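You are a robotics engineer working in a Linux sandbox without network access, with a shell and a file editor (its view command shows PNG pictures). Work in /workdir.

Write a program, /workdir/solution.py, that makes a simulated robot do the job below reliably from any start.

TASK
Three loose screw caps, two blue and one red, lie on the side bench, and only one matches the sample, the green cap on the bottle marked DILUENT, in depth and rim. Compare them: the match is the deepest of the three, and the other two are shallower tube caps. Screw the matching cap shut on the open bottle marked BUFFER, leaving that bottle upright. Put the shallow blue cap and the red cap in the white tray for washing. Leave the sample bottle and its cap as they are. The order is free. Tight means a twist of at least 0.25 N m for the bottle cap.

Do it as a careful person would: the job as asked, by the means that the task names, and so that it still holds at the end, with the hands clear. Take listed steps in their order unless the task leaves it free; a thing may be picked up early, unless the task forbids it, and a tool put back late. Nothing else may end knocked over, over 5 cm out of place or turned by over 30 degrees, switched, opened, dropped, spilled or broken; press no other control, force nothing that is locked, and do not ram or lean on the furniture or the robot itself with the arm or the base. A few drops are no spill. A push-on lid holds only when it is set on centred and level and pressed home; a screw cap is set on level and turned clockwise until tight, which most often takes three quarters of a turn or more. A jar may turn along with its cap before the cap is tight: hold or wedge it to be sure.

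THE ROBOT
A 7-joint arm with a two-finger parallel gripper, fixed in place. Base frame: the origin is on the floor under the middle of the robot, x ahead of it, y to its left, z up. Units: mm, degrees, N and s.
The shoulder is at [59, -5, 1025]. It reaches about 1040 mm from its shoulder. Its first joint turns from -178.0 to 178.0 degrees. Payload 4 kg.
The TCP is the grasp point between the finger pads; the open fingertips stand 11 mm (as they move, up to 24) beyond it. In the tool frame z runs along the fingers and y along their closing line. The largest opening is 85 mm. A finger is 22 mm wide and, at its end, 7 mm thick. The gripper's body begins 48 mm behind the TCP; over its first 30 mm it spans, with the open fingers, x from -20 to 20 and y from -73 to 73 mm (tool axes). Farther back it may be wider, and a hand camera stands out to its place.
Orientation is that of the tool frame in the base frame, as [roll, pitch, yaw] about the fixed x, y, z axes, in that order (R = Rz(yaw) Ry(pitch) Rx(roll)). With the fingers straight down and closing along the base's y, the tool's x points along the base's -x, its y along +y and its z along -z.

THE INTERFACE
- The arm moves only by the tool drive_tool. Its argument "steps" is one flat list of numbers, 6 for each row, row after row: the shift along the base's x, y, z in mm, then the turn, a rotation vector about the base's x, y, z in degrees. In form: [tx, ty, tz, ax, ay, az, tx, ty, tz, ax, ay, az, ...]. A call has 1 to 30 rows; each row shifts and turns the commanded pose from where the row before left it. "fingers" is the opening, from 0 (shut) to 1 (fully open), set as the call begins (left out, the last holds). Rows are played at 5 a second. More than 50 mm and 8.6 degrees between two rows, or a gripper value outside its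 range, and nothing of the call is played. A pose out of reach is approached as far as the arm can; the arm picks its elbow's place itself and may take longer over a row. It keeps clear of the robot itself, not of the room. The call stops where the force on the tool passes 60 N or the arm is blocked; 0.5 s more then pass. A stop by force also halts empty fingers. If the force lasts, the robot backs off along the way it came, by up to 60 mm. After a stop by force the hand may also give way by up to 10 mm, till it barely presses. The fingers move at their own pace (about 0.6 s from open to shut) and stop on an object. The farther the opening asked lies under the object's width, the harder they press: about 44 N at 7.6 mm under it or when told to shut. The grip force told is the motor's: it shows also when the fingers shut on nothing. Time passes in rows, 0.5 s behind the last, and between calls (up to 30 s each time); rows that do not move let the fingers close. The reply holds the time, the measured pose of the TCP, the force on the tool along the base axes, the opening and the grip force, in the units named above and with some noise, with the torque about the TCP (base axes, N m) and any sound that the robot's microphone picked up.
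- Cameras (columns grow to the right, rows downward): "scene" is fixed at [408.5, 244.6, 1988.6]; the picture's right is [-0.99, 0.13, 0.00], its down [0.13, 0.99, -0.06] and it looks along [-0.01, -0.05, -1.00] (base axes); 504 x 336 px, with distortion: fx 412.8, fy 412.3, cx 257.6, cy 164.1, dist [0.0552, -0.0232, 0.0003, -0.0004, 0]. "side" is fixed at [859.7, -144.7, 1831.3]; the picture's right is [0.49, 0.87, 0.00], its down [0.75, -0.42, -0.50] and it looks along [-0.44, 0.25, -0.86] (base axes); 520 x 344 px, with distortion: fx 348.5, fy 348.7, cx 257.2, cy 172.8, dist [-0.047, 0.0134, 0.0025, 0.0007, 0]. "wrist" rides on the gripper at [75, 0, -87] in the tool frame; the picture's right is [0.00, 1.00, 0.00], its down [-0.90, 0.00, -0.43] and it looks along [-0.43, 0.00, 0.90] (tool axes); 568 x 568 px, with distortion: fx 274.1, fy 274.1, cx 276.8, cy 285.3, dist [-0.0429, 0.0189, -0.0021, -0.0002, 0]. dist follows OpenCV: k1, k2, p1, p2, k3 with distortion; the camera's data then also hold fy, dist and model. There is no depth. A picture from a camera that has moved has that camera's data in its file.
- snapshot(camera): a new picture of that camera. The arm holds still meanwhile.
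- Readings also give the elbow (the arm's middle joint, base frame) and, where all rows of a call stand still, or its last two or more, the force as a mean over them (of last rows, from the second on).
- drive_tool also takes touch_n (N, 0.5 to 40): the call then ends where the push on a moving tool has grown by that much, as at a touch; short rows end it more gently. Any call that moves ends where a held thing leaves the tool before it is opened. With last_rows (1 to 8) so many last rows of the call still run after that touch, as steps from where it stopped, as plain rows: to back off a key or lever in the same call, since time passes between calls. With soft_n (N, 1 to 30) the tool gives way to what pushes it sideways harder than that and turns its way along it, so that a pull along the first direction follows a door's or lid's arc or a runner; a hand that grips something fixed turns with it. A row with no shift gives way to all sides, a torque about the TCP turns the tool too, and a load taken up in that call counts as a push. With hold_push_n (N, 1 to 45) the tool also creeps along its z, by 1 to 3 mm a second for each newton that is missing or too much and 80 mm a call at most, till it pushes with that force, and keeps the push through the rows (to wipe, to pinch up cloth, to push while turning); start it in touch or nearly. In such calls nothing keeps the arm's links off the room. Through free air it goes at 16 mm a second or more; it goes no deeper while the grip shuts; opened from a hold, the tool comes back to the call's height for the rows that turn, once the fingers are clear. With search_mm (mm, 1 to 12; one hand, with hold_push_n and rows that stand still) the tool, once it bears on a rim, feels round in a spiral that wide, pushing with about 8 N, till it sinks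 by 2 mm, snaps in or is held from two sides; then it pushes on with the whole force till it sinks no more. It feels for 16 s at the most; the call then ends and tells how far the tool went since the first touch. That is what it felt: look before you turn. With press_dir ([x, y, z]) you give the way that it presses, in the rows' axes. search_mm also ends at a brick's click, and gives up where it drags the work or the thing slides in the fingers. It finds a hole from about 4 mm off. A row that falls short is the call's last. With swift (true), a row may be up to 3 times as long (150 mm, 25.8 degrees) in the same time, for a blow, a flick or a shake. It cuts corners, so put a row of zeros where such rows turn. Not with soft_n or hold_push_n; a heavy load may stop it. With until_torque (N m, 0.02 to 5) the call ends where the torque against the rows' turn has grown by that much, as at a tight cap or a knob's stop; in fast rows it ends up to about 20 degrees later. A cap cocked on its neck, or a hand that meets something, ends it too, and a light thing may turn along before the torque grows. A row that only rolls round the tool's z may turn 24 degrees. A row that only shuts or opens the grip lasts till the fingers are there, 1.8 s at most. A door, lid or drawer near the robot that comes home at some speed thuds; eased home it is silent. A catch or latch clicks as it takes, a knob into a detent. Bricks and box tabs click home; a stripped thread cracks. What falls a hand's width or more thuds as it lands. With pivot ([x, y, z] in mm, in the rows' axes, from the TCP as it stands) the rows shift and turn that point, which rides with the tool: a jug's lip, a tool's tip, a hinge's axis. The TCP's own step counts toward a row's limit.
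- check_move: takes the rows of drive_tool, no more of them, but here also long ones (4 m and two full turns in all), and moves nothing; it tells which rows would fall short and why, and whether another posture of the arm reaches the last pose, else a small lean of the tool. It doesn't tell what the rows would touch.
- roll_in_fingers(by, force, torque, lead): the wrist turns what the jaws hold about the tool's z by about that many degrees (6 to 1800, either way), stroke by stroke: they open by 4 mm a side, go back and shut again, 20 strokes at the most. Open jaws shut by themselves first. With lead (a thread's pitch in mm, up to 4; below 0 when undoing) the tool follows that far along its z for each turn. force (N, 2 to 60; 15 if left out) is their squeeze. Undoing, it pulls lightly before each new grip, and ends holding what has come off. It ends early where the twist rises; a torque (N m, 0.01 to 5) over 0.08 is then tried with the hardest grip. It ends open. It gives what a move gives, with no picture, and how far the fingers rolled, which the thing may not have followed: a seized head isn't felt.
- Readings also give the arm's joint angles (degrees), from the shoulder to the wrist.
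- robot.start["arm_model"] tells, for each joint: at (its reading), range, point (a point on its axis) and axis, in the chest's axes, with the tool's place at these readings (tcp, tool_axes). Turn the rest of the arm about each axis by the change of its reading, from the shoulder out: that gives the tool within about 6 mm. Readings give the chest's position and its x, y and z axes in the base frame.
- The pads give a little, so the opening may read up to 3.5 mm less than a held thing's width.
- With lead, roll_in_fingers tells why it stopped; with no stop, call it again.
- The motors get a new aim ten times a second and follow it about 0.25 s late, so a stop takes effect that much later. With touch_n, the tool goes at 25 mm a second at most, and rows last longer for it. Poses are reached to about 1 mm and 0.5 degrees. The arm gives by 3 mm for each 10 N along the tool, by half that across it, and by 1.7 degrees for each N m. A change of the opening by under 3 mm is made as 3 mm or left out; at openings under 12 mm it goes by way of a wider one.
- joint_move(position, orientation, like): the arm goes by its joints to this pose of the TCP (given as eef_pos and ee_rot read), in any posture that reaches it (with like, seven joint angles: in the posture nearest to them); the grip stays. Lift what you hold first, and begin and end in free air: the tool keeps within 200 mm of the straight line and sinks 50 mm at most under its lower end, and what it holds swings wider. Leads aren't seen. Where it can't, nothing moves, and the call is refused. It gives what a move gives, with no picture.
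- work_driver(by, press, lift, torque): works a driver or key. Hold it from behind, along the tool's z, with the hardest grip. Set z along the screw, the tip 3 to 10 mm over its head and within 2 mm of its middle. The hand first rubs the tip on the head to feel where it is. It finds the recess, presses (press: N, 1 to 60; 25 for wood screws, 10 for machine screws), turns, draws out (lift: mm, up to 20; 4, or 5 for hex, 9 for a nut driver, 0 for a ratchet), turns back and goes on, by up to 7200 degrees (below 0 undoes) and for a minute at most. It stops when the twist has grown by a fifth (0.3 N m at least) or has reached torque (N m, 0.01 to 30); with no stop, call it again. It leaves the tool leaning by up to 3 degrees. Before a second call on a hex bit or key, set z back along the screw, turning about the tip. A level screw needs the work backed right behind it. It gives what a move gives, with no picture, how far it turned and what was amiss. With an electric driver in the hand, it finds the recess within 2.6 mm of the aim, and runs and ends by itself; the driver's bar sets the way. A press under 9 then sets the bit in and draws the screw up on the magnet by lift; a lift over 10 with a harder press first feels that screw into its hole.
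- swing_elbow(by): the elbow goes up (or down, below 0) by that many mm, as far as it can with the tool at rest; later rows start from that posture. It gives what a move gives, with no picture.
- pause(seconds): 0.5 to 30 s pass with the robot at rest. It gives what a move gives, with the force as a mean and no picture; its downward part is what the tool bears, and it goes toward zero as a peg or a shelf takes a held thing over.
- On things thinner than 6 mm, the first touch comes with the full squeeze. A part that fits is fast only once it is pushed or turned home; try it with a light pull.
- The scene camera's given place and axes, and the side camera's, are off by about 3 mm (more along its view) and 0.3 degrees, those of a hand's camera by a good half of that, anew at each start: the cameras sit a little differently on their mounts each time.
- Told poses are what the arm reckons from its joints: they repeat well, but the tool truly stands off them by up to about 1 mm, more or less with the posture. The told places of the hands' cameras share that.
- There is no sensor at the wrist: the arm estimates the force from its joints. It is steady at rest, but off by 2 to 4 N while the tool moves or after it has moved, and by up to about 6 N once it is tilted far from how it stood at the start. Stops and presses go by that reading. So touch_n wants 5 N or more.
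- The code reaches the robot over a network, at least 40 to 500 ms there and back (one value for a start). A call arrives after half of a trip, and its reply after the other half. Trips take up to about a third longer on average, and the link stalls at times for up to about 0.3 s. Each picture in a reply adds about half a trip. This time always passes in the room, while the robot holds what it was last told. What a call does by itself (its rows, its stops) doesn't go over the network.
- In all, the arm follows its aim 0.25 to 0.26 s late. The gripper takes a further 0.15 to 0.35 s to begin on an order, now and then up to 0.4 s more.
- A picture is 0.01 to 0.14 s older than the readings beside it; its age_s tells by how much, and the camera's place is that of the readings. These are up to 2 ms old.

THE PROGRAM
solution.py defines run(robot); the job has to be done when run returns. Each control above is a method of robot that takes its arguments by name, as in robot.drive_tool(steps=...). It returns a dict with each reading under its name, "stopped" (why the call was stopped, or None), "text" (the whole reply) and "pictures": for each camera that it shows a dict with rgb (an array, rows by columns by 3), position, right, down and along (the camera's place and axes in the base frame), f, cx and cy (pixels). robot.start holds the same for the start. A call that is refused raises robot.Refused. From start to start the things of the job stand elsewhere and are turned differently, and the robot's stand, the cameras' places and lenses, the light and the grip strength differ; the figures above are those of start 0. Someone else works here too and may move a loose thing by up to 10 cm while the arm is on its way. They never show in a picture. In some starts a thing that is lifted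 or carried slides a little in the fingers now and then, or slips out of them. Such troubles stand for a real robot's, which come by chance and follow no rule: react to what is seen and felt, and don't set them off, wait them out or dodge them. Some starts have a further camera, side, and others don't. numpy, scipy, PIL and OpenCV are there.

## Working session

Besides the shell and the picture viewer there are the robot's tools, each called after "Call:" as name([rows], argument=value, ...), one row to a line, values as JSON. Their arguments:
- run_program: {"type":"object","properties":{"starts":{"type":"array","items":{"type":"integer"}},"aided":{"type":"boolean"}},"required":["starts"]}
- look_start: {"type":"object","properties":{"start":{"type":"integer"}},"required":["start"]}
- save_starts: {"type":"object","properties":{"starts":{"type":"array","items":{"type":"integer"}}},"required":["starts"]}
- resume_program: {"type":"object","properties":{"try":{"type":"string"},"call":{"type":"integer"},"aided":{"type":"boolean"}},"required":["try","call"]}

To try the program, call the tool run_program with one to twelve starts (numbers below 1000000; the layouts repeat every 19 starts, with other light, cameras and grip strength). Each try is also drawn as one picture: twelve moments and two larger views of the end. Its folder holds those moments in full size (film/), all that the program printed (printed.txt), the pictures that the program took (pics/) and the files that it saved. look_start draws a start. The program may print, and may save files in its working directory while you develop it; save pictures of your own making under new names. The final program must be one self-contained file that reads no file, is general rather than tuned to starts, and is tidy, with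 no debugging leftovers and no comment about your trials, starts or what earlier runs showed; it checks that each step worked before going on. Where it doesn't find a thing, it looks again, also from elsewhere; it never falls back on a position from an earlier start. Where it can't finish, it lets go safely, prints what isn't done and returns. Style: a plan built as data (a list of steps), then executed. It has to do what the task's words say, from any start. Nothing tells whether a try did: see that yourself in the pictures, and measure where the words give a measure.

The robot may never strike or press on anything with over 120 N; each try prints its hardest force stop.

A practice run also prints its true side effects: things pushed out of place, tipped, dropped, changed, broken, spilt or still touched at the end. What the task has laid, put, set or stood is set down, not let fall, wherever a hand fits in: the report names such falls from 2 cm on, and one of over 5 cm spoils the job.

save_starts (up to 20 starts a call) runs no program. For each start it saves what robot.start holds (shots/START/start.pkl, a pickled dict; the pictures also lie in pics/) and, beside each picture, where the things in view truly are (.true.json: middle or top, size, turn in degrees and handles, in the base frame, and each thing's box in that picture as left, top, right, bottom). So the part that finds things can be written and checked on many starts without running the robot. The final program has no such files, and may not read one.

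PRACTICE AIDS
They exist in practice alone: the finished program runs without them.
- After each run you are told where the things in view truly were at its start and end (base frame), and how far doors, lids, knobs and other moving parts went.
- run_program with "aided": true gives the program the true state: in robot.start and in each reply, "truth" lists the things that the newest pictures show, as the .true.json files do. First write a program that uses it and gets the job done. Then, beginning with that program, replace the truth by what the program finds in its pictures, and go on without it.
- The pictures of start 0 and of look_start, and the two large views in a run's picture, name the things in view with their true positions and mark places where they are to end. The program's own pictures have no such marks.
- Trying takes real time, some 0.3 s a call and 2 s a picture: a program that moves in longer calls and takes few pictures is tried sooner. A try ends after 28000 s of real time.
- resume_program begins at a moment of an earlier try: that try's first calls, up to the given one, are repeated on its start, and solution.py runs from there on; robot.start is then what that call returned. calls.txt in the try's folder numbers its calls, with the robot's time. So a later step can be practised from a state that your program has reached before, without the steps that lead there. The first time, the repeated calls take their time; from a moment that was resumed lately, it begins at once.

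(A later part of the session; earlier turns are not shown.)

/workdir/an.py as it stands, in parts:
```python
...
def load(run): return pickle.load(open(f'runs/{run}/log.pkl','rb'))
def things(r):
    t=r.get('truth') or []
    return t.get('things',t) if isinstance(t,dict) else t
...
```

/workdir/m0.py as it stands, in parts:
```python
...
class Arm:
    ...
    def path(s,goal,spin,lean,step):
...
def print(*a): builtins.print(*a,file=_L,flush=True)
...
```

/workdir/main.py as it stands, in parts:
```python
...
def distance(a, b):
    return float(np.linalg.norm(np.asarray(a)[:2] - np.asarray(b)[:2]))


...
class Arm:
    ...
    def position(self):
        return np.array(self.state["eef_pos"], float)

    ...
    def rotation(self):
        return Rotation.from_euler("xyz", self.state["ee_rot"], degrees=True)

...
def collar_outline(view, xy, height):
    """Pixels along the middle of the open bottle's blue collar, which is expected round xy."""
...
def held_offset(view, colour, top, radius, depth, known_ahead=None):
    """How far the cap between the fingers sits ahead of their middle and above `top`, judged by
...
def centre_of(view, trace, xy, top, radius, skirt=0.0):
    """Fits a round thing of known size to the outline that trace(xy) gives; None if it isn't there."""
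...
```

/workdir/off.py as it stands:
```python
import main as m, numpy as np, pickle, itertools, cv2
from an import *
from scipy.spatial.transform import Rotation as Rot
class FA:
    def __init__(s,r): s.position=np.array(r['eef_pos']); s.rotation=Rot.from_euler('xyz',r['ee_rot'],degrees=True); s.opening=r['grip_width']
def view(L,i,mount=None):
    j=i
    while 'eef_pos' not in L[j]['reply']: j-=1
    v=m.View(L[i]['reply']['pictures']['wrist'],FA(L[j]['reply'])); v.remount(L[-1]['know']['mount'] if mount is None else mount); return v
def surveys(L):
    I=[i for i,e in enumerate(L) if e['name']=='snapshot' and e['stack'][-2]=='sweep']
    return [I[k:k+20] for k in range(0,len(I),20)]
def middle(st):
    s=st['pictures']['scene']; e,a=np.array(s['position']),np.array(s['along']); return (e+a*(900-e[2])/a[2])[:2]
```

```bash
cd /workdir && python3 an.py 043_start60 276 336 | cut -c1-190; python3 an.py 043_start60 398 410 | cut -c1-190; python3 - <<'E'
from an import *
s,L=load('043_start60')
for i in (60,175,252,280,300,400): print(i,{k:L[i]['know'][k] for k in('bench','felt','grip','bottle')},L[i]['know']['caps']['matching'])
E
```

```text
276 screw_on>pick_up>pick_up>feel_down [447.6, 264.5, 920.3] [-180.0, -0.3, 34.4] F[0.4, -1.0, 1.0] Mz0.02 w51.9 STOP
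277 screw_on>pick_up>pick_up>feel_down [447.5, 264.5, 920.3] [-180.0, -0.3, 34.4] F[0.9, -0.8, 0.9] Mz0.04 w51.9 STOP
278 screw_on>pick_up>pick_up>go [448.2, 265.0, 925.4] [-180.0, 0.2, 34.4] F[0.6, 1.1, 0.7] Mz0.14 w51.9 
279 screw_on>pick_up>pick_up>set_opening [448.1, 264.9, 925.8] [-180.0, 0.2, 34.4] F[0.7, 1.3, 1.0] Mz0.11 w34.4 
280 screw_on>pick_up>pick_up>rise_to>go [447.7, 265.0, 1084.4] [-179.9, -0.2, 34.4] F[0.9, 1.4, 1.2] Mz0.09 w34.4 
281 screw_on>seat_cap>look_from_side>travel>go [381.1, 237.6, 1084.5] [179.7, 0.1, 176.2] F[0.2, 0.9, 2.1] Mz0.09 w34.4 
282 screw_on>seat_cap>look_from_side>look B[331.0, 236.0, 966.0] y114.0 t0 C[382.0, 237.0, 1067.0] t0 rel 297.0
283 screw_on>seat_cap>go [329.2, 237.2, 1068.0] [-179.7, 0.1, -178.5] F[-0.9, 1.1, 1.7] Mz0.06 w34.4 
284 screw_on>seat_cap>go [329.9, 235.9, 1069.3] [179.8, -0.2, -178.5] F[-0.7, 0.7, 2.9] Mz0.1 w34.4 
285 screw_on>seat_cap>go [329.4, 237.0, 1068.0] [-179.7, 0.1, -179.0] F[-0.7, 0.8, 2.9] Mz0.05 w34.4 
286 screw_on>seat_cap>go [330.5, 237.6, 1068.2] [179.8, -0.1, -178.5] F[0.0, 0.0, 2.4] Mz0.13 w34.4 
287 screw_on>seat_cap>go [329.6, 237.1, 1069.2] [179.8, -0.1, -178.5] F[0.2, 0.0, 1.9] Mz0.16 w34.4 
288 screw_on>seat_cap>go [329.2, 236.8, 1068.0] [-179.7, 0.1, -179.0] F[0.0, 0.4, 1.9] Mz0.14 w34.4 
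289 screw_on>seat_cap>go [329.9, 236.7, 1069.0] [179.8, -0.2, -178.5] F[0.1, 0.6, 1.1] Mz0.1 w34.4 
290 screw_on>seat_cap>feel_down [329.8, 236.9, 1058.5] [179.8, -0.1, -178.5] F[-0.9, 1.7, 3.1] Mz0.19 w34.4 STOP
291 screw_on>seat_cap>feel_down [330.3, 236.8, 1058.2] [179.8, 0.0, -178.6] F[-0.6, 1.4, 2.1] Mz0.09 w34.4 STOP
292 screw_on>seat_cap>look B[331.0, 236.0, 966.0] y114.0 t0 C[331.0, 237.0, 1041.0] t0 rel 302.0
293 screw_on>seat_cap>rise_to>go [329.8, 236.9, 1068.9] [179.8, 0.0, -178.6] F[-0.3, 1.3, 1.3] Mz0.05 w34.4 
294 screw_on>seat_cap>go [327.8, 236.6, 1068.2] [-179.7, 0.3, -178.5] F[0.2, 1.4, 2.2] Mz0.02 w34.4 
295 screw_on>seat_cap>go [327.0, 236.7, 1069.0] [179.8, 0.0, -178.6] F[0.0, 1.3, 1.6] Mz0.05 w34.4 
296 screw_on>seat_cap>go [327.2, 237.0, 1067.8] [-180.0, -0.4, -178.5] F[-0.4, 1.0, 1.8] Mz-0.04 w34.4 
297 screw_on>seat_cap>go [327.1, 237.1, 1068.8] [-179.7, 0.3, -178.5] F[0.2, 0.8, 1.6] Mz-0.11 w34.4 
298 screw_on>seat_cap>feel_down [327.9, 237.1, 1056.5] [-179.7, 0.2, -178.5] F[0.2, 2.2, 3.4] Mz0.06 w34.4 STOP
299 screw_on>seat_cap>feel_down [327.9, 237.1, 1056.5] [-179.7, 0.2, -178.5] F[0.6, 1.9, 3.5] Mz0.0 w34.4 STOP
300 screw_on>seat_cap>look B[331.0, 236.0, 966.0] y114.0 t0 C[328.0, 237.0, 1041.0] t0 rel 300.0
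301 screw_on>seat_cap>rise_to>go [327.8, 237.2, 1065.8] [179.8, 0.0, -178.5] F[1.0, 2.5, 1.7] Mz0.04 w34.4 
302 screw_on>seat_cap>go [331.9, 236.4, 1067.0] [179.8, 0.0, -178.5] F[1.3, 1.4, 1.0] Mz0.01 w34.4 
303 screw_on>seat_cap>go [331.7, 237.1, 1065.8] [-179.7, 0.2, -179.0] F[0.9, 1.3, 1.0] Mz0.08 w34.4 
304 screw_on>seat_cap>feel_down [331.6, 237.2, 1056.4] [-179.7, 0.2, -179.0] F[0.6, 1.8, 2.8] Mz0.17 w34.4 STOP
305 screw_on>seat_cap>feel_down [331.6, 237.3, 1056.4] [-179.7, 0.2, -179.0] F[0.7, 1.9, 2.4] Mz0.17 w34.4 STOP
306 screw_on>seat_cap>look B[331.0, 236.0, 966.0] y114.0 t0 C[332.0, 237.0, 1041.0] t0 rel 300.0
307 screw_on>seat_cap>rise_to>go [331.5, 237.3, 1065.9] [179.8, 0.0, -179.0] F[1.2, 0.5, 2.1] Mz0.01 w34.4 
308 screw_on>seat_cap>go [329.1, 234.7, 1065.4] [-179.9, -0.5, -179.0] F[1.1, 1.5, 2.2] Mz0.06 w34.4 
309 screw_on>seat_cap>go [329.0, 234.8, 1065.4] [-179.7, 0.2, -179.0] F[0.8, 1.3, 2.2] Mz0.09 w34.4 
310 screw_on>seat_cap>go [328.7, 235.9, 1066.7] [179.8, 0.0, -178.5] F[0.2, 1.6, 2.2] Mz-0.01 w34.4 
311 screw_on>seat_cap>go [328.0, 233.8, 1065.3] [179.8, 0.0, -179.1] F[0.9, 1.2, 1.6] Mz-0.01 w34.4 
312 screw_on>seat_cap>go [328.7, 235.2, 1065.6] [-179.7, 0.2, -178.6] F[0.9, 1.3, 2.2] Mz0.01 w34.4 
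313 screw_on>seat_cap>feel_down [329.1, 235.5, 1056.4] [-179.9, 0.2, -178.7] F[-0.1, 2.0, 2.9] Mz0.02 w34.4 STOP
314 screw_on>seat_cap>feel_down [329.3, 235.8, 1056.4] [-179.9, 0.2, -178.7] F[0.0, 1.9, 2.9] Mz0.0 w34.4 STOP
315 screw_on>seat_cap>look B[331.0, 236.0, 966.0] y114.0 t0 C[330.0, 236.0, 1041.0] t0 rel 300.0
316 screw_on>seat_cap>rise_to>go [328.2, 235.5, 1065.5] [-179.8, -0.2, -178.7] F[0.8, 2.2, 1.7] Mz0.28 w34.4 
317 screw_on>seat_cap>go [331.7, 239.2, 1066.3] [-180.0, 0.3, -178.7] F[1.0, 1.0, 2.0] Mz0.18 w34.4 
318 screw_on>seat_cap>go [330.7, 238.5, 1066.6] [179.7, -0.4, -178.7] F[1.1, 1.5, 1.9] Mz0.16 w34.4 
319 screw_on>seat_cap>go [330.7, 238.8, 1065.6] [-180.0, 0.3, -178.2] F[1.3, 1.1, 2.3] Mz0.09 w34.4 
320 screw_on>seat_cap>feel_down [330.6, 239.0, 1056.5] [-180.0, 0.2, -178.2] F[2.0, 1.4, 2.5] Mz0.17 w34.4 STOP
321 screw_on>seat_cap>feel_down [330.6, 239.0, 1056.5] [-180.0, 0.3, -178.2] F[1.9, 1.2, 2.3] Mz0.16 w34.4 STOP
322 screw_on>seat_cap>look B[331.0, 236.0, 966.0] y114.0 t0 C[331.0, 239.0, 1041.0] t0 rel 301.0
323 screw_on>seat_cap>rise_to>go [330.6, 239.2, 1065.6] [-179.8, -0.2, -178.2] F[2.2, 1.9, 0.9] Mz-0.09 w34.4 
324 screw_on>seat_cap>go [330.6, 234.6, 1065.8] [-180.0, 0.2, -179.2] F[2.2, 1.4, 1.2] Mz-0.18 w34.4 
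325 screw_on>seat_cap>feel_down [330.9, 235.2, 1056.4] [-180.0, 0.3, -179.2] F[1.8, 0.3, 1.3] Mz-0.08 w34.4 STOP
326 screw_on>seat_cap>feel_down [330.7, 235.6, 1056.2] [-180.0, 0.3, -179.2] F[1.6, 1.0, 0.6] Mz-0.13 w34.4 STOP
327 screw_on>seat_cap>look B[331.0, 236.0, 966.0] y114.0 t0 C[331.0, 236.0, 1041.0] t0 rel 300.0
328 screw_on>seat_cap>rise_to>go [330.2, 234.9, 1066.0] [-179.8, -0.2, -179.2] F[1.1, 1.3, 0.6] Mz0.03 w34.4 
329 screw_on>seat_cap>go [329.5, 238.7, 1066.9] [179.8, -0.1, -178.3] F[1.6, 0.3, 2.0] Mz0.06 w34.4 
330 screw_on>seat_cap>go [328.8, 238.8, 1065.2] [179.8, -0.2, -178.3] F[1.6, 1.0, 1.3] Mz0.15 w34.4 
331 screw_on>seat_cap>go [327.5, 239.4, 1066.4] [-179.7, 0.1, -178.3] F[1.1, 0.5, 1.3] Mz0.11 w34.4 
332 screw_on>seat_cap>go [328.9, 238.9, 1065.0] [-179.7, 0.0, -178.3] F[1.4, 0.7, 0.2] Mz0.11 w34.4 
333 screw_on>seat_cap>go [328.6, 238.6, 1066.1] [179.6, 0.2, -178.3] F[1.4, 0.9, 0.8] Mz0.06 w34.4 
334 screw_on>seat_cap>feel_down [328.4, 238.8, 1056.5] [179.6, 0.2, -178.3] F[0.8, 2.1, 3.7] Mz0.1 w34.4 STOP
335 screw_on>seat_cap>feel_down [328.5, 238.8, 1056.5] [179.6, 0.2, -178.3] F[1.0, 2.5, 3.2] Mz0.07 w34.4 STOP
336 screw_on>seat_cap>look B[331.0, 236.0, 966.0] y114.0 t0 C[329.0, 239.0, 1041.0] t0 rel 301.0
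398 screw_on>pick_up>go [447.7, 265.2, 925.8] [-179.9, -0.1, 34.2] F[0.2, 0.3, 0.7] Mz-0.04 w51.9 
399 screw_on>pick_up>set_opening [447.5, 265.0, 925.6] [-179.9, 0.4, 34.2] F[-0.4, 0.1, 0.0] Mz-0.06 w34.4 
400 screw_on>pick_up>rise_to>go [447.3, 264.8, 1084.8] [-179.9, -0.1, 34.3] F[2.1, 1.7, 0.8] Mz0.08 w34.4 
401 screw_on>seat_cap>look_from_side>travel>go [380.1, 237.3, 1084.8] [-179.9, 0.1, 176.4] F[0.6, 1.1, 0.8] Mz0.1 w34.4 
402 screw_on>seat_cap>look_from_side>look B[331.0, 236.0, 966.0] y114.0 t0 C[379.0, 238.0, 1067.0] t0 rel 295.0
403 screw_on>seat_cap>go [330.2, 236.9, 1069.1] [-180.0, 0.0, -178.7] F[-0.1, 0.3, 0.8] Mz0.27 w34.4 
404 screw_on>seat_cap>feel_down [330.2, 237.0, 1044.6] [-180.0, 0.0, -178.8] F[-0.3, -0.3, 1.4] Mz0.08 w34.0 STOP
405 screw_on>seat_cap>feel_down [330.2, 237.1, 1044.6] [-180.0, 0.0, -178.8] F[-0.2, -0.2, 1.0] Mz0.12 w34.0 STOP
406 screw_on>seat_cap>look B[330.0, 237.0, 967.0] y114.0 t0 C[330.0, 237.0, 1032.0] t0 rel 299.0
407 screw_on>let_go>set_opening [330.2, 237.1, 1044.7] [-180.0, 0.0, -178.8] F[-0.1, 0.1, 0.9] Mz0.1 w51.9 
408 screw_on>run_down>go [330.9, 237.3, 1049.0] [-180.0, 0.1, -178.8] F[-0.6, 0.4, -0.3] Mz0.04 w51.9 
409 screw_on>run_down>set_opening [330.9, 237.0, 1049.1] [-180.0, 0.1, -178.8] F[-0.7, 0.2, -0.2] Mz0.0 w34.4 
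410 screw_on>run_down>push>press_rows [330.9, 237.2, 1049.0] [-180.0, 0.1, -178.8] F[-1.6, -1.1, 8.8] Mz0.02 w34.4 
60 {'bench': 902.1181713666316, 'felt': 0.0, 'grip': None, 'bottle': array([331.39499842, 235.58978625])} ([480.9, 184.6], np.float64(917.692500937038), np.float64(17.383732281023363), np.float64(2.1983400523882235), 'bench')
175 {'bench': 902.1181713666316, 'felt': np.float64(-2.2681713666315773), 'grip': np.float64(25.75), 'bottle': array([331.39499842, 235.58978625])} ([481.3, 184.3], np.float64(917.692500937038), np.float64(17.383732281023363), np.float64(2.1983400523882235), 'hand')
252 {'bench': 902.1181713666316, 'felt': np.float64(-2.2681713666315773), 'grip': np.float64(25.449999999999932), 'bottle': array([330.65973553, 236.96982317])} ([440.4, 232.8], 918.1181713666316, np.float64(17.383732281023363), np.float64(2.1983400523882235), 'hand')
280 {'bench': 902.1181713666316, 'felt': np.float64(-2.3681713666316), 'grip': np.float64(26.049999999999955), 'bottle': array([330.65973553, 236.96982317])} ([447.9, 264.4], 918.1181713666316, np.float64(17.383732281023363), np.float64(2.1983400523882235), 'hand')
300 {'bench': 902.1181713666316, 'felt': np.float64(-2.3681713666316), 'grip': np.float64(26.049999999999955), 'bottle': array([330.65973553, 236.96982317])} ([447.9, 264.4], 918.1181713666316, np.float64(17.383732281023363), np.float64(2.1983400523882235), 'hand')
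400 {'bench': 902.1181713666316, 'felt': np.float64(-2.568171366631532), 'grip': np.float64(26.049999999999955), 'bottle': array([330.73313239, 237.02781637])} ([447.7, 265.2], 918.1181713666316, np.float64(17.383732281023363), np.float64(2.1983400523882235), 'hand')
```

```bash
cd /workdir && python3 - <<'E'
from off import *
s,L=load('043_start60')
ims=[]
for i in (272,282,292,327,402,406):
    v=view(L,i); a=v.rgb[...,::-1]
    ims.append(cv2.resize(a[170:470,130:430],None,fx=1.6,fy=1.6))
    print(i,[t for t in things(L[i]['reply']) if t['name'] in('bottle cap','buffer bottle') and t['centre'][0]<500])
cv2.imwrite('v/seat.png',np.vstack([np.hstack(ims[:3]),np.hstack(ims[3:])]))
for i in (290,291,404,405): print(L[i]['reply']['text'][:900],'\n')
E
```

```text
Traceback (most recent call last):
  File "<stdin>", line 5, in <module>
  File "/workdir/off.py", line 9, in view
    v=m.View(L[i]['reply']['pictures']['wrist'],FA(L[j]['reply'])); v.remount(L[-1]['know']['mount'] if mount is None else mount); return v
             ~~~~~~~~~~~~~~~~~~~~~~~~~^^^^^^^^^
KeyError: 'wrist'
```

View /workdir/v/seat.png

```text
The path /workdir/v/seat.png does not exist. Please provide a valid path.
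```

```bash
cd /workdir && python3 - <<'E'
from off import *
s,L=load('043_start60')
ims=[]
for i in (273,282,292,327,402,406):
    v=view(L,i); a=v.rgb[...,::-1]
    ims.append(cv2.resize(a[170:470,130:430],None,fx=1.6,fy=1.6))
    print(i,[t for t in things(L[i]['reply']) if t['name'] in('bottle cap','buffer bottle') and t['centre'][0]<500])
cv2.imwrite('v/seat.png',np.vstack([np.hstack(ims[:3]),np.hstack(ims[3:])]))
for i in (290,291,404,405): print(L[i]['reply']['text'][:900],'\n')
E
```

```text
273 [{'name': 'buffer bottle', 'centre': [331.0, 236.0, 966.0], 'size': [62.0, 62.0, 133.0], 'yaw': 114.0, 'tilt': 0, 'foot_top_z': [900.0, 1033.0]}, {'name': 'bottle cap', 'centre': [448.0, 264.0, 908.0], 'size': [35.0, 35.0, 16.0], 'yaw': -91.0, 'tilt': 0, 'foot_top_z': [900.0, 916.0]}]
282 [{'name': 'buffer bottle', 'centre': [331.0, 236.0, 966.0], 'size': [62.0, 62.0, 133.0], 'yaw': 114.0, 'tilt': 0, 'foot_top_z': [900.0, 1033.0]}, {'name': 'bottle cap', 'centre': [382.0, 237.0, 1067.0], 'size': [35.0, 35.0, 16.0], 'yaw': 51.0, 'tilt': 0, 'foot_top_z': [1059.0, 1075.0]}]
292 [{'name': 'buffer bottle', 'centre': [331.0, 236.0, 966.0], 'size': [62.0, 62.0, 133.0], 'yaw': 114.0, 'tilt': 0, 'foot_top_z': [900.0, 1033.0]}, {'name': 'bottle cap', 'centre': [331.0, 237.0, 1041.0], 'size': [35.0, 35.0, 16.0], 'yaw': 56.0, 'tilt': 0, 'foot_top_z': [1033.0, 1049.0]}]
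327 [{'name': 'buffer bottle', 'centre': [331.0, 236.0, 966.0], 'size': [62.0, 62.0, 133.0], 'yaw': 114.0, 'tilt': 0, 'foot_top_z': [900.0, 1033.0]}, {'name': 'bottle cap', 'centre': [331.0, 236.0, 1041.0], 'size': [35.0, 35.0, 16.0], 'yaw': 54.0, 'tilt': 0, 'foot_top_z': [1033.0, 1049.0]}]
402 [{'name': 'buffer bottle', 'centre': [331.0, 236.0, 966.0], 'size': [62.0, 62.0, 133.0], 'yaw': 114.0, 'tilt': 0, 'foot_top_z': [900.0, 1033.0]}, {'name': 'bottle cap', 'centre': [379.0, 238.0, 1067.0], 'size': [35.0, 35.0, 16.0], 'yaw': 49.0, 'tilt': 0, 'foot_top_z': [1059.0, 1075.0]}]
406 [{'name': 'buffer bottle', 'centre': [330.0, 237.0, 967.0], 'size': [62.0, 62.0, 133.0], 'yaw': 114.0, 'tilt': 0, 'foot_top_z': [900.0, 1033.0]}, {'name': 'bottle cap', 'centre': [330.0, 237.0, 1032.0], 'size': [35.0, 35.0, 16.0], 'yaw': 53.0, 'tilt': 0, 'foot_top_z': [1023.0, 1040.0]}]
time_s: 556.6
eef_pos: [329.8, 236.9, 1058.5]
ee_rot: [179.8, -0.1, -178.5]
ft_force: [-0.9, 1.7, 3.1]
moment: [-0.19, -0.32, 0.19]
grip_width: 34.4
gripper_force: 36.2
joint angles: [11.2, 9.8, -35.1, 95.4, 5.5, 76.6, 134.3]
elbow: [128.0, 7.1, 1439.9]
joints allow a turn about the tool's z of: [310.0, -40.0]
chest position: [-0.1, 0.0, 1024.7]
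chest axes: [[1.0, 0.0, 0.0], [0.0, 1.0, 0.0], [0.0, 0.0, 1.0]]
stopped in row 14: the force on the tool changed by as much as was asked; the commanded pose now lies on the row's line, as far along as the tool got 

time_s: 558.2
eef_pos: [330.3, 236.8, 1058.2]
ee_rot: [179.8, 0.0, -178.6]
ft_force: [-0.6, 1.4, 2.1]
moment: [-0.23, -0.32, 0.09]
grip_width: 34.4
gripper_force: 37.0
joint angles: [11.2, 9.8, -35.1, 95.5, 5.6, 76.5, 134.2]
elbow: [128.0, 7.1, 1439.9]
joints allow a turn about the tool's z of: [310.0, -40.0]
chest position: [-0.1, 0.0, 1024.7]
chest axes: [[1.0, 0.0, 0.0], [0.0, 1.0, 0.0], [0.0, 0.0, 1.0]]
stopped in row 5: the force on the tool changed by as much as was asked; the commanded pose now lies on the row's line, as far along as the tool got 

time_s: 738.1
eef_pos: [330.2, 237.0, 1044.6]
ee_rot: [-180.0, 0.0, -178.8]
ft_force: [-0.3, -0.3, 1.4]
moment: [0.06, -0.21, 0.08]
grip_width: 34.0
gripper_force: 36.1
joint angles: [3.8, 11.9, -45.1, 97.2, 8.8, 74.4, 130.5]
elbow: [143.0, -2.1, 1436.9]
joints allow a turn about the tool's z of: [310.0, -100.0]
chest position: [-0.1, 0.0, 1024.7]
chest axes: [[1.0, 0.0, 0.0], [0.0, 1.0, 0.0], [0.0, 0.0, 1.0]]
stopped in row 29: the force on the tool changed by as much as was asked; the commanded pose now lies on the row's line, as far along as the tool got 

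time_s: 739.7
eef_pos: [330.2, 237.1, 1044.6]
ee_rot: [-180.0, 0.0, -178.8]
ft_force: [-0.2, -0.2, 1.0]
moment: [0.12, -0.17, 0.12]
grip_width: 34.0
gripper_force: 36.2
joint angles: [3.8, 12.0, -45.1, 97.2, 8.8, 74.4, 130.5]
elbow: [143.0, -2.1, 1436.9]
joints allow a turn about the tool's z of: [310.0, -100.0]
chest position: [-0.1, 0.0, 1024.7]
chest axes: [[1.0, 0.0, 0.0], [0.0, 1.0, 0.0], [0.0, 0.0, 1.0]]
stopped in row 5: the force on the tool changed by as much as was asked; the commanded pose now lies on the row's line, as far along as the tool got 
```

View /workdir/v/seat.png

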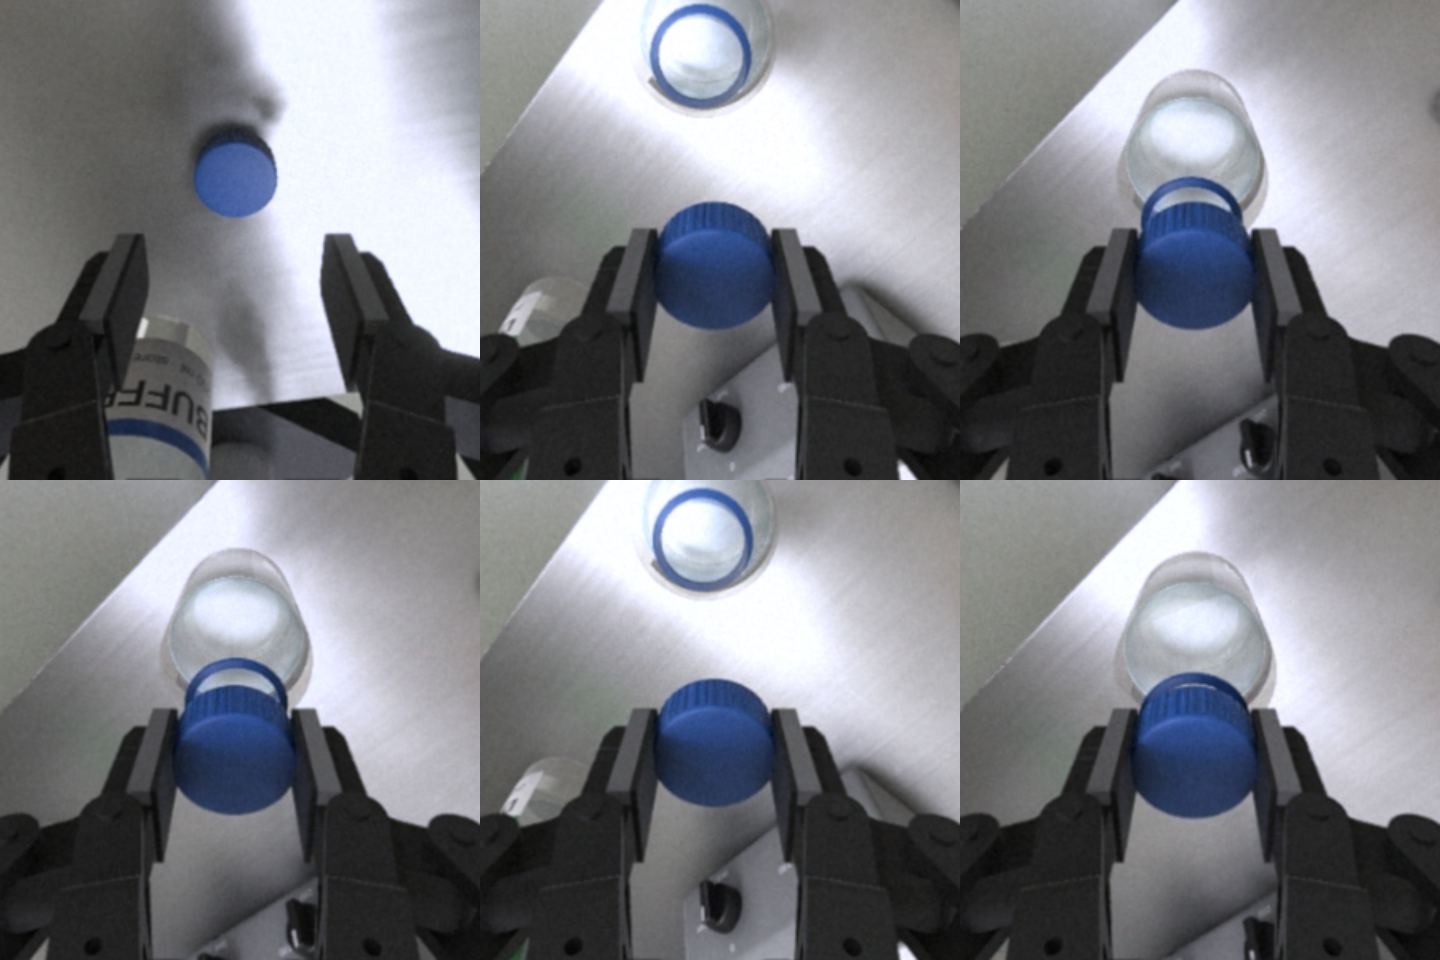

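```bash
cd /workdir && cat > t49.py <<'E'
from an import *
import glob,os,sys
for run in sorted(os.listdir('runs')):
    if not os.path.exists(f'runs/{run}/log.pkl') or run[:3]<sys.argv[1]: continue
    s,L=load(run); out=[]
    for i,e in enumerate(L):
        if e['name']=='snapshot' and e['stack'][-2]=='seat_cap':
            r=L[i-1]['reply']; k=e['know']; 
            T=things(e['reply']); ex=''
            if T:
                b=[t for t in T if t['name']=='buffer bottle'][0]; c=min((t for t in T if t['name']=='bottle cap'),key=lambda t:np.linalg.norm(np.array(t['centre'])-b['centre']))
                j=i-1
                while 'feel_down' in L[j]['stack']: j-=1
                b0=[t for t in things(L[j]['reply']) if t['name']=='buffer bottle'][0]; c0=min((t for t in things(L[j]['reply']) if t['name']=='bottle cap'),key=lambda t:np.linalg.norm(np.array(t['centre'])-b['centre']))
                ex=f"d{(np.array(c0['centre'])-b0['centre'])[:2].astype(int).tolist()} z{c['centre'][2]:.0f} t{c0['tilt']} mv{(np.array(b['centre'])-b0['centre'])[:2].astype(int).tolist()}"
            out.append(f"{r['eef_pos'][2]:.1f} {ex}")
    print(run,len(out),' | '.join(out))
E
python3 t49.py 028
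```

```text
028_start41 1 1049.2 d[0, 1] z1032 t1 mv[0, 2]
028_start43 1 1049.1 d[-1, 0] z1031 t0 mv[-1, 0]
029_start41 7 1058.8 d[4, 1] z1041 t1 mv[0, 0] | 1058.6 d[7, 1] z1041 t1 mv[0, 0] | 1058.6 d[2, 1] z1041 t1 mv[0, 0] | 1058.7 d[4, 3] z1041 t1 mv[0, 0] | 1058.4 d[4, -1] z1041 t1 mv[0, 0] | 1058.7 d[9, 1] z1041 t1 mv[0, 0] | 1048.9 d[-1, 0] z1032 t1 mv[-1, 1]
030_start38 1 1044.4 d[0, 0] z1032 t0 mv[0, -1]
030_start39 1 1048.7 d[0, -1] z1032 t0 mv[0, 0]
030_start56 1 1049.0 d[0, 0] z1032 t1 mv[0, 1]
034_start65 1 1048.9 d[0, 0] z1031 t0 mv[0, 0]
034_start68 3 1057.9 d[-2, 0] z1041 t0 mv[0, 0] | 1057.8 d[-4, 0] z1041 t1 mv[0, 0] | 1048.7 d[0, 0] z1032 t0 mv[0, 0]
034_start71 1 1048.5 d[-1, 0] z1031 t0 mv[-1, 0]
034_start74 1 1049.3 d[-1, 1] z1032 t0 mv[-1, 2]
035_start18 1 1045.6 d[0, 0] z1032 t1 mv[-1, -1]
035_start37 1 1048.0 d[-1, 0] z1031 t0 mv[0, -1]
035_start68 1 1045.3 d[-1, 0] z1032 t0 mv[-2, 1]
035_start75 1 1049.7 d[-1, 1] z1032 t1 mv[-1, 1]
036_start57 1 1048.2 
036_start59 6 1058.8  | 1058.7  | 1058.5  | 1058.9  | 1058.6  | 1049.2 
036_start60 1 1043.8 
036_start61 1 1049.5 
036_start62 1 1047.0 
036_start64 5 1064.9  | 1065.6  | 1065.5  | 1065.4  | 1056.0 
038_start58 1 1049.1 
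038_start63 1 1048.7 
038_start66 1 1049.5 
038_start67 1 1049.3 
038_start69 1 1048.9 
038_start70 1 1049.3 
038_start72 5 1058.5  | 1058.5  | 1058.6  | 1058.4  | 1049.0 
038_start73 3 1058.1  | 1058.0  | 1048.6 
039_start57 1 1047.0 d[-1, 0] z1032 t1 mv[1, 0]
039_start60 3 1059.0 d[-2, 2] z1041 t1 mv[0, 0] | 1059.0 d[-4, 1] z1041 t0 mv[0, 0] | 1049.6 d[1, 1] z1032 t1 mv[0, 1]
040_start57 1 1049.3 d[0, 0] z1032 t0 mv[1, -1]
040_start60 3 1058.4 d[-1, 1] z1041 t1 mv[0, 0] | 1058.5 d[-3, 1] z1041 t0 mv[0, 0] | 1049.1 d[1, 1] z1032 t0 mv[1, 0]
040_start64 0 
041_start57 0 
041_start58 1 1049.0 d[0, 1] z1031 t0 mv[0, 0]
041_start59 3 1060.5 d[-2, 0] z1042 t3 mv[0, 0] | 1060.5 d[-5, 2] z1042 t3 mv[0, 0] | 1050.8 d[0, 0] z1032 t3 mv[-1, 1]
041_start60 6 1058.2 d[-1, 1] z1041 t0 mv[0, 0] | 1058.3 d[-4, 0] z1041 t0 mv[0, 0] | 1058.2 d[1, 1] z1041 t0 mv[0, 0] | 1058.1 d[-2, -1] z1041 t0 mv[0, 0] | 1058.2 d[0, 3] z1041 t0 mv[0, 0] | 1048.9 d[-1, -1] z1032 t0 mv[-1, -1]
041_start62 0 
041_start63 1 1049.0 d[0, -1] z1032 t0 mv[-1, -2]
042_start57 0 
042_start60 0 
042_start64 0 
042_start66 0 
043_start57 1 1048.8 d[0, 0] z1031 t0 mv[0, 0]
043_start60 8 1058.2 d[-1, 1] z1041 t0 mv[0, 0] | 1056.5 d[-3, 1] z1041 t0 mv[0, 0] | 1056.4 d[1, 1] z1041 t0 mv[0, 0] | 1056.4 d[-2, -1] z1041 t0 mv[0, 0] | 1056.5 d[0, 3] z1041 t0 mv[0, 0] | 1056.2 d[0, -1] z1041 t0 mv[0, 0] | 1056.5 d[-2, 3] z1041 t0 mv[0, 0] | 1044.6 d[-1, 1] z1032 t0 mv[-1, 1]
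043_start64 1 1048.7 d[-1, -2] z1032 t0 mv[0, -2]
043_start67 1 1048.8 d[-1, -1] z1031 t0 mv[-1, -1]
043_start70 1 1049.1 d[0, -1] z1032 t0 mv[0, 0]
```

```bash
cd /workdir && grep -l search_mm *.py; grep -n -B3 -A6 search_mm main_v1.py | head -80; grep -l "search_mm" runs/*/calls.txt | tr '\n' ' '
```

```text
(no output)
```

```bash
cd /workdir && sed -n 290,296p runs/043_start60/calls.txt | cut -c1-200; cat > solution.py <<'E'
import numpy as np
def run(robot):
    def show(tag,r):
        T=r.get('truth') or []; T=T.get('things',T) if isinstance(T,dict) else T
        print(tag,r['time_s'],r['eef_pos'],r['ft_force'],r['grip_width'],r['stopped'],[(t['centre'],t['tilt']) for t in T if t['name'] in('buffer bottle','bottle cap') and t['centre'][0]<500])
    r=robot.snapshot(camera='wrist'); r=robot.drive_tool(steps=[0]*6); show('start',r)
    home=np.array([330.6,236.2])
    for off in ([2,0],[0,2.5],[-3,0],[0,-3.5],[2.5,2.5],[-1.5,1.5]):
        p=np.array(r['eef_pos']); r=robot.drive_tool(steps=[0,0,(1066-p[2])/4,0,0,0]*4)
        r=robot.snapshot(camera='wrist'); T=r['truth']; T=T.get('things',T) if isinstance(T,dict) else T
        home=np.array([t for t in T if t['name']=='buffer bottle'][0]['centre'][:2])
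        r=robot.drive_tool(steps=[0]*6); p=np.array(r['eef_pos']); c=np.array([t for t in T if t['name']=='bottle cap' and t['centre'][0]<500][0]['centre'][:2])
        r=robot.drive_tool(steps=[*map(float,home+off-c),0,0,0,0]); show('over',r)
        r=robot.drive_tool(steps=[0,0,-1,0,0,0]*25,touch_n=6); show('touch',r)
        r=robot.drive_tool(steps=[0]*18,hold_push_n=8,search_mm=5); show('search',r); print('   ',r['text'].split('\n')[-1])
E
```

```text
290 553.2 s drive_tool
291 556.6 s drive_tool
292 558.2 s drive_tool
293 558.3 s snapshot
294 559.2 s drive_tool
295 560.1 s drive_tool
296 560.9 s drive_tool
```

Call:
resume_program(try="043_start60", call=293, aided=true)

```text
start 60: the program ran to its end; ended at 700 s after 38 calls; force stops 0; side effects: buffer/cap is still touched; picture: runs/044_start60/film.png
truly, at the start (base frame, mm): buffer bottle middle [331.0, 236.0, 966.0], turned 114.0 degrees; tall tube cap middle [594.0, 43.0, 906.0], turned -135.0 degrees; reagent reservoir middle [298.0, 445.0, 921.0], turned -41.0 degrees; tall tube cap middle [594.0, 156.0, 906.0], turned -135.0 degrees; diluent bottle middle [533.0, 108.0, 966.0], turned -5.0 degrees; tall tube middle [428.0, 477.0, 959.0], turned -135.0 degrees; bottle cap middle [533.0, 108.0, 1028.0], turned -5.0 degrees; stirrer plate heat dial middle [550.0, 289.0, 950.0], turned to 270.0 degrees (shut 270.0, open 0.0); tall tube middle [350.0, 555.0, 959.0], turned -135.0 degrees; bottle cap middle [481.0, 184.0, 908.0], turned -135.0 degrees; tall tube stand middle [389.0, 516.0, 925.0], turned -135.0 degrees; stirrer plate stir dial middle [614.0, 225.0, 950.0], turned to 0.0 degrees (shut 0.0, open 180.0); sponge middle [155.0, 509.0, 916.0]; conical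 flask middle [537.0, 580.0, 972.0], turned -45.0 degrees; stirrer plate middle [682.0, 357.0, 950.0], turned -45.0 degrees; bench cleaner bottle middle [233.0, 686.0, 1012.0], turned -65.0 degrees
truly, at the end (base frame, mm): buffer bottle middle [333.0, 234.0, 967.0], turned 113.0 degrees; tall tube cap middle [316.0, 429.0, 910.0], turned 95.0 degrees; reagent reservoir middle [298.0, 445.0, 921.0], turned -41.0 degrees; tall tube cap middle [280.0, 461.0, 910.0], turned -72.0 degrees; diluent bottle middle [533.0, 108.0, 966.0], turned -5.0 degrees; bottle cap middle [332.0, 233.0, 1041.0], turned 54.0 degrees; bottle cap middle [533.0, 108.0, 1028.0], turned -5.0 degrees; stirrer plate heat dial middle [550.0, 289.0, 950.0], turned to 270.0 degrees (shut 270.0, open 0.0); tall tube middle [428.0, 477.0, 959.0], turned -135.0 degrees; stirrer plate stir dial middle [614.0, 225.0, 950.0], turned to 0.0 degrees (shut 0.0, open 180.0); tall tube stand middle [389.0, 516.0, 925.0], turned -135.0 degrees; tall tube middle [350.0, 555.0, 959.0], turned -135.0 degrees; sponge middle [155.0, 509.0, 916.0]; stirrer plate middle [682.0, 357.0, 950.0], turned -45.0 degrees; conical flask middle [537.0, 580.0, 972.0], turned -45.0 degrees
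truly, parts that move: stirrer plate heat dial turns from 270 (shut) to 0 (open) degrees: 270 at the start, 270 to 270 on the way, 270 at the end; stirrer plate stir dial turns from 0 (shut) to 180 (open) degrees: 0 at the start, 0 to 0 on the way, 0 at the end
06.6 [331.9, 233.8, 1056.6] [-1.0, 2.5, 9.5] 34.4 None [([332.0, 234.0, 967.0], 2), ([332.0, 234.0, 1041.0], 0)]
    chest axes: [[1.0, 0.0, 0.0001], [0.0, 1.0, 0.0], [-0.0001, 0.0, 1.0]]
over 609.9 [327.1, 236.8, 1062.4] [0.1, 1.7, 2.0] 34.4 None [([331.0, 237.0, 966.0], 0), ([328.0, 237.0, 1047.0], 0)]
touch 612.7 [327.6, 236.8, 1056.4] [-0.2, 2.8, 1.7] 34.4 stopped in row 11: the force on the tool changed by as much as was asked; the commanded pose now lies on the row's line, as far along as the tool got [([331.0, 237.0, 966.0], 0), ([328.0, 237.0, 1041.0], 0)]
search 629.9 [329.7, 231.9, 1057.1] [2.0, 2.3, 9.9] 34.4 None [([333.0, 234.0, 967.0], 2), ([330.0, 232.0, 1042.0], 1)]
    chest axes: [[1.0, 0.0, 0.0001], [0.0, 1.0, 0.0], [-0.0001, 0.0, 1.0]]
over 633.2 [330.0, 232.9, 1062.2] [1.4, -0.2, 1.0] 34.4 None [([331.0, 237.0, 966.0], 0), ([330.0, 233.0, 1047.0], 0)]
touch 635.8 [329.9, 233.3, 1056.4] [0.9, -0.2, 1.8] 34.4 stopped in row 10: the force on the tool changed by as much as was asked; the commanded pose now lies on the row's line, as far along as the tool got [([331.0, 237.0, 966.0], 0), ([330.0, 233.0, 1041.0], 0)]
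search 653.0 [331.6, 229.2, 1057.2] [-0.9, 2.4, 8.7] 34.4 None [([332.0, 235.0, 967.0], 2), ([332.0, 229.0, 1042.0], 0)]
    chest axes: [[1.0, 0.0, 0.0001], [0.0, 1.0, 0.0], [-0.0001, 0.0, 1.0]]
over 656.3 [333.4, 239.3, 1062.4] [1.0, 0.7, 0.8] 34.4 None [([332.0, 237.0, 966.0], 0), ([334.0, 239.0, 1047.0], 0)]
touch 659.0 [333.2, 238.7, 1056.3] [0.3, 1.0, 2.4] 34.4 stopped in row 10: the force on the tool changed by as much as was asked; the commanded pose now lies on the row's line, as far along as the tool got [([332.0, 237.0, 966.0], 0), ([334.0, 239.0, 1041.0], 0)]
search 676.3 [334.8, 234.2, 1057.1] [0.3, 1.5, 8.6] 34.4 None [([332.0, 234.0, 967.0], 2), ([335.0, 234.0, 1042.0], 0)]
    chest axes: [[1.0, 0.0, 0.0001], [0.0, 1.0, 0.0], [-0.0001, 0.0, 1.0]]
over 679.6 [329.7, 238.2, 1061.9] [0.0, 0.8, 1.2] 34.4 None [([332.0, 237.0, 966.0], 0), ([330.0, 238.0, 1047.0], 0)]
touch 682.3 [329.9, 238.0, 1056.4] [0.7, 1.8, 1.6] 34.4 stopped in row 10: the force on the tool changed by as much as was asked; the commanded pose now lies on the row's line, as far along as the tool got [([332.0, 237.0, 966.0], 0), ([330.0, 238.0, 1041.0], 0)]
search 699.5 [331.8, 233.4, 1056.7] [1.5, 2.4, 9.1] 34.4 None [([333.0, 234.0, 967.0], 3), ([332.0, 233.0, 1041.0], 0)]
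    chest axes: [[1.0, 0.0, 0.0001], [0.0, 1.0, 0.0], [-0.0001, 0.0, 1.0]]
```

```bash
cd /workdir && cat > t50.py <<'E'
from off import *
import glob,os,sys
R=[]
for run in sorted(os.listdir('runs')):
    if not os.path.exists(f'runs/{run}/log.pkl') or run[:3]<'030': continue
    s,L=load(run)
    if not things(L[0]['reply']): continue
    for i,e in enumerate(L[:-1]):
        if e['name']=='snapshot' and e['stack'][-3:-1]==['seat_cap','look_from_side'] and L[i+1]['stack'][-3:-1]!=['travel','go']:
            k=e['know']; v=view(L,i,k['mount']); T=things(e['reply'])
            b=[t for t in T if t['name']=='buffer bottle'][0]; c=min((t for t in T if t['name']=='bottle cap'),key=lambda t:np.linalg.norm(np.array(t['centre'])-v.position))
            top=v.position[2]-k['grip']+16-k['felt']; off=m.held_offset(v,'blue',top,17,16)
            ax=v.rotation.as_matrix()[:2,:2]
            inhand=(np.array(c['centre'][:2])-v.position[:2])@ax
            col=m.centre_of(v,lambda at:m.collar_outline(v,at,k['bench']+117),k['bottle'],k['bench']+117,15.65)
            j=i+1
            while 'feel_down' not in L[j]['stack']: j+=1
            p=np.array(L[j-1]['reply']['eef_pos'][:2]); u=Rot.from_euler('xyz',L[j-1]['reply']['ee_rot'],degrees=True).as_matrix()[:2,:2]
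            c2=min((t for t in things(L[j-1]['reply']) if t['name']=='bottle cap'),key=lambda t:m.distance(t['centre'],p))
            row=[off[0],*(inhand-[off[0],0]),*((b['centre'][:2]-k['bottle'])@ax),*((b['centre'][:2]-col)@ax),*((p+off[0]*u[:,0]-k['bottle'])@ax),*((np.array(c2['centre'][:2])-b['centre'][:2])@ax)]
            R.append(row); print(run,np.round(row,1))
R=np.array(R); print('ahead | cap err | bottle err | this-view err | go err | total'); print(R.mean(0).round(2)); print(R.std(0).round(2))
E
python3 t50.py
```

```text
030_start38 [-0.5  1.   0.5  0.4  0.4  0.3  0.6  0.  -0.1  0.   0. ]
030_start39 [ 1.5  1.6  1.4  1.   1.5  1.2  1.9  0.5  0.1  0.  -1. ]
030_start56 [-0.5  0.2  0.6 -0.5 -0.2 -0.2 -0.4 -0.5  0.   0.   0. ]
034_start65 [-1.   1.3 -0.3  1.3  0.7  1.5  0.7 -0.2  0.1  0.   0. ]
034_start68 [ 0.2 -0.3  0.4 -1.3 -0.2 -1.3  0.3  0.3 -0.1  2.   0.2]
034_start71 [-1.   1.4 -0.2  0.7  1.1  1.1  1.3  0.2  0.9  1.  -0.2]
034_start74 [-0.8  0.9 -0.1 -0.1 -1.5  0.  -1.2  0.1 -0.1  1.1  0.9]
035_start18 [-0.8  0.3 -0.8 -0.3 -0.2 -0.2 -0.2 -0.1  0.1  0.   0. ]
035_start37 [-0.5 -0.2  0.1  0.1  0.2  0.4  0.2  0.5  0.3  1.   0.1]
035_start68 [ 0.2  0.   0.  -1.3 -0.  -1.   0.2 -0.4  0.1  1.   0.1]
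035_start75 [ 0.  -0.1  0.8 -0.5 -0.4 -0.4 -0.2 -0.6 -0.1  0.9  1.1]
039_start57 [ 1.  -0.1 -0.  -0.8 -0.5 -0.4 -0.2  0.2 -0.1  1.  -0.1]
039_start60 [-0.8  0.7  0.5 -0.4 -0.9  0.2 -0.9  0.4  0.5  2.1  1.9]
040_start57 [ 1.2 -0.3  0.1 -0.6 -0.5 -0.8 -0.1 -0.3 -0.   0.   0. ]
040_start60 [ 0.5  0.8  0.2 -0.4 -0.9  0.  -0.7  0.3  0.1  1.1  0.9]
041_start58 [ 2.  -0.7 -0.  -0.5 -0.5 -0.6  0.   0.2  0.4 -0.1  1. ]
041_start59 [-0.5  1.4 -0.  -0.9 -0.1 -0.3  0.  -0.2 -0.4  1.9 -0.8]
041_start60 [ 0.   1.5 -0.1 -0.3 -1.   0.2 -0.8 -0.4 -0.1  1.1  0.9]
041_start63 [-1.   1.5  0.3  1.1  1.7  1.3  1.7 -0.2  0.3  0.1 -1. ]
043_start57 [ 1.8 -0.   0.2 -0.6 -0.5 -0.6 -0.1 -0.4 -0.7  0.   0. ]
043_start60 [-1.   0.1 -0.5 -0.4 -0.9  0.2 -0.8 -0.3 -0.2  1.1  0.9]
043_start60 [-0.2  1.4  0.6 -0.3 -1.   0.2 -1.   0.3 -0.1  1.1  0.9]
043_start64 [ 0.2  0.6 -0.2 -0.1  1.3  0.3  1.1  0.1 -0.4  1.  -2. ]
043_start67 [ 1.5 -0.3 -0.4 -0.7  0.5 -0.8  0.8  0.3 -0.3  1.2 -0.8]
043_start70 [-0.5  1.  -0.4  1.2 -0.1  1.5  0.  -0.1 -0.4 -0.  -1. ]
ahead | cap err | bottle err | this-view err | go err | total
[ 0.05  0.54  0.1  -0.18 -0.08  0.08  0.08 -0.01 -0.    0.73  0.09]
[0.93 0.7  0.46 0.72 0.82 0.76 0.79 0.31 0.32 0.67 0.85]
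```

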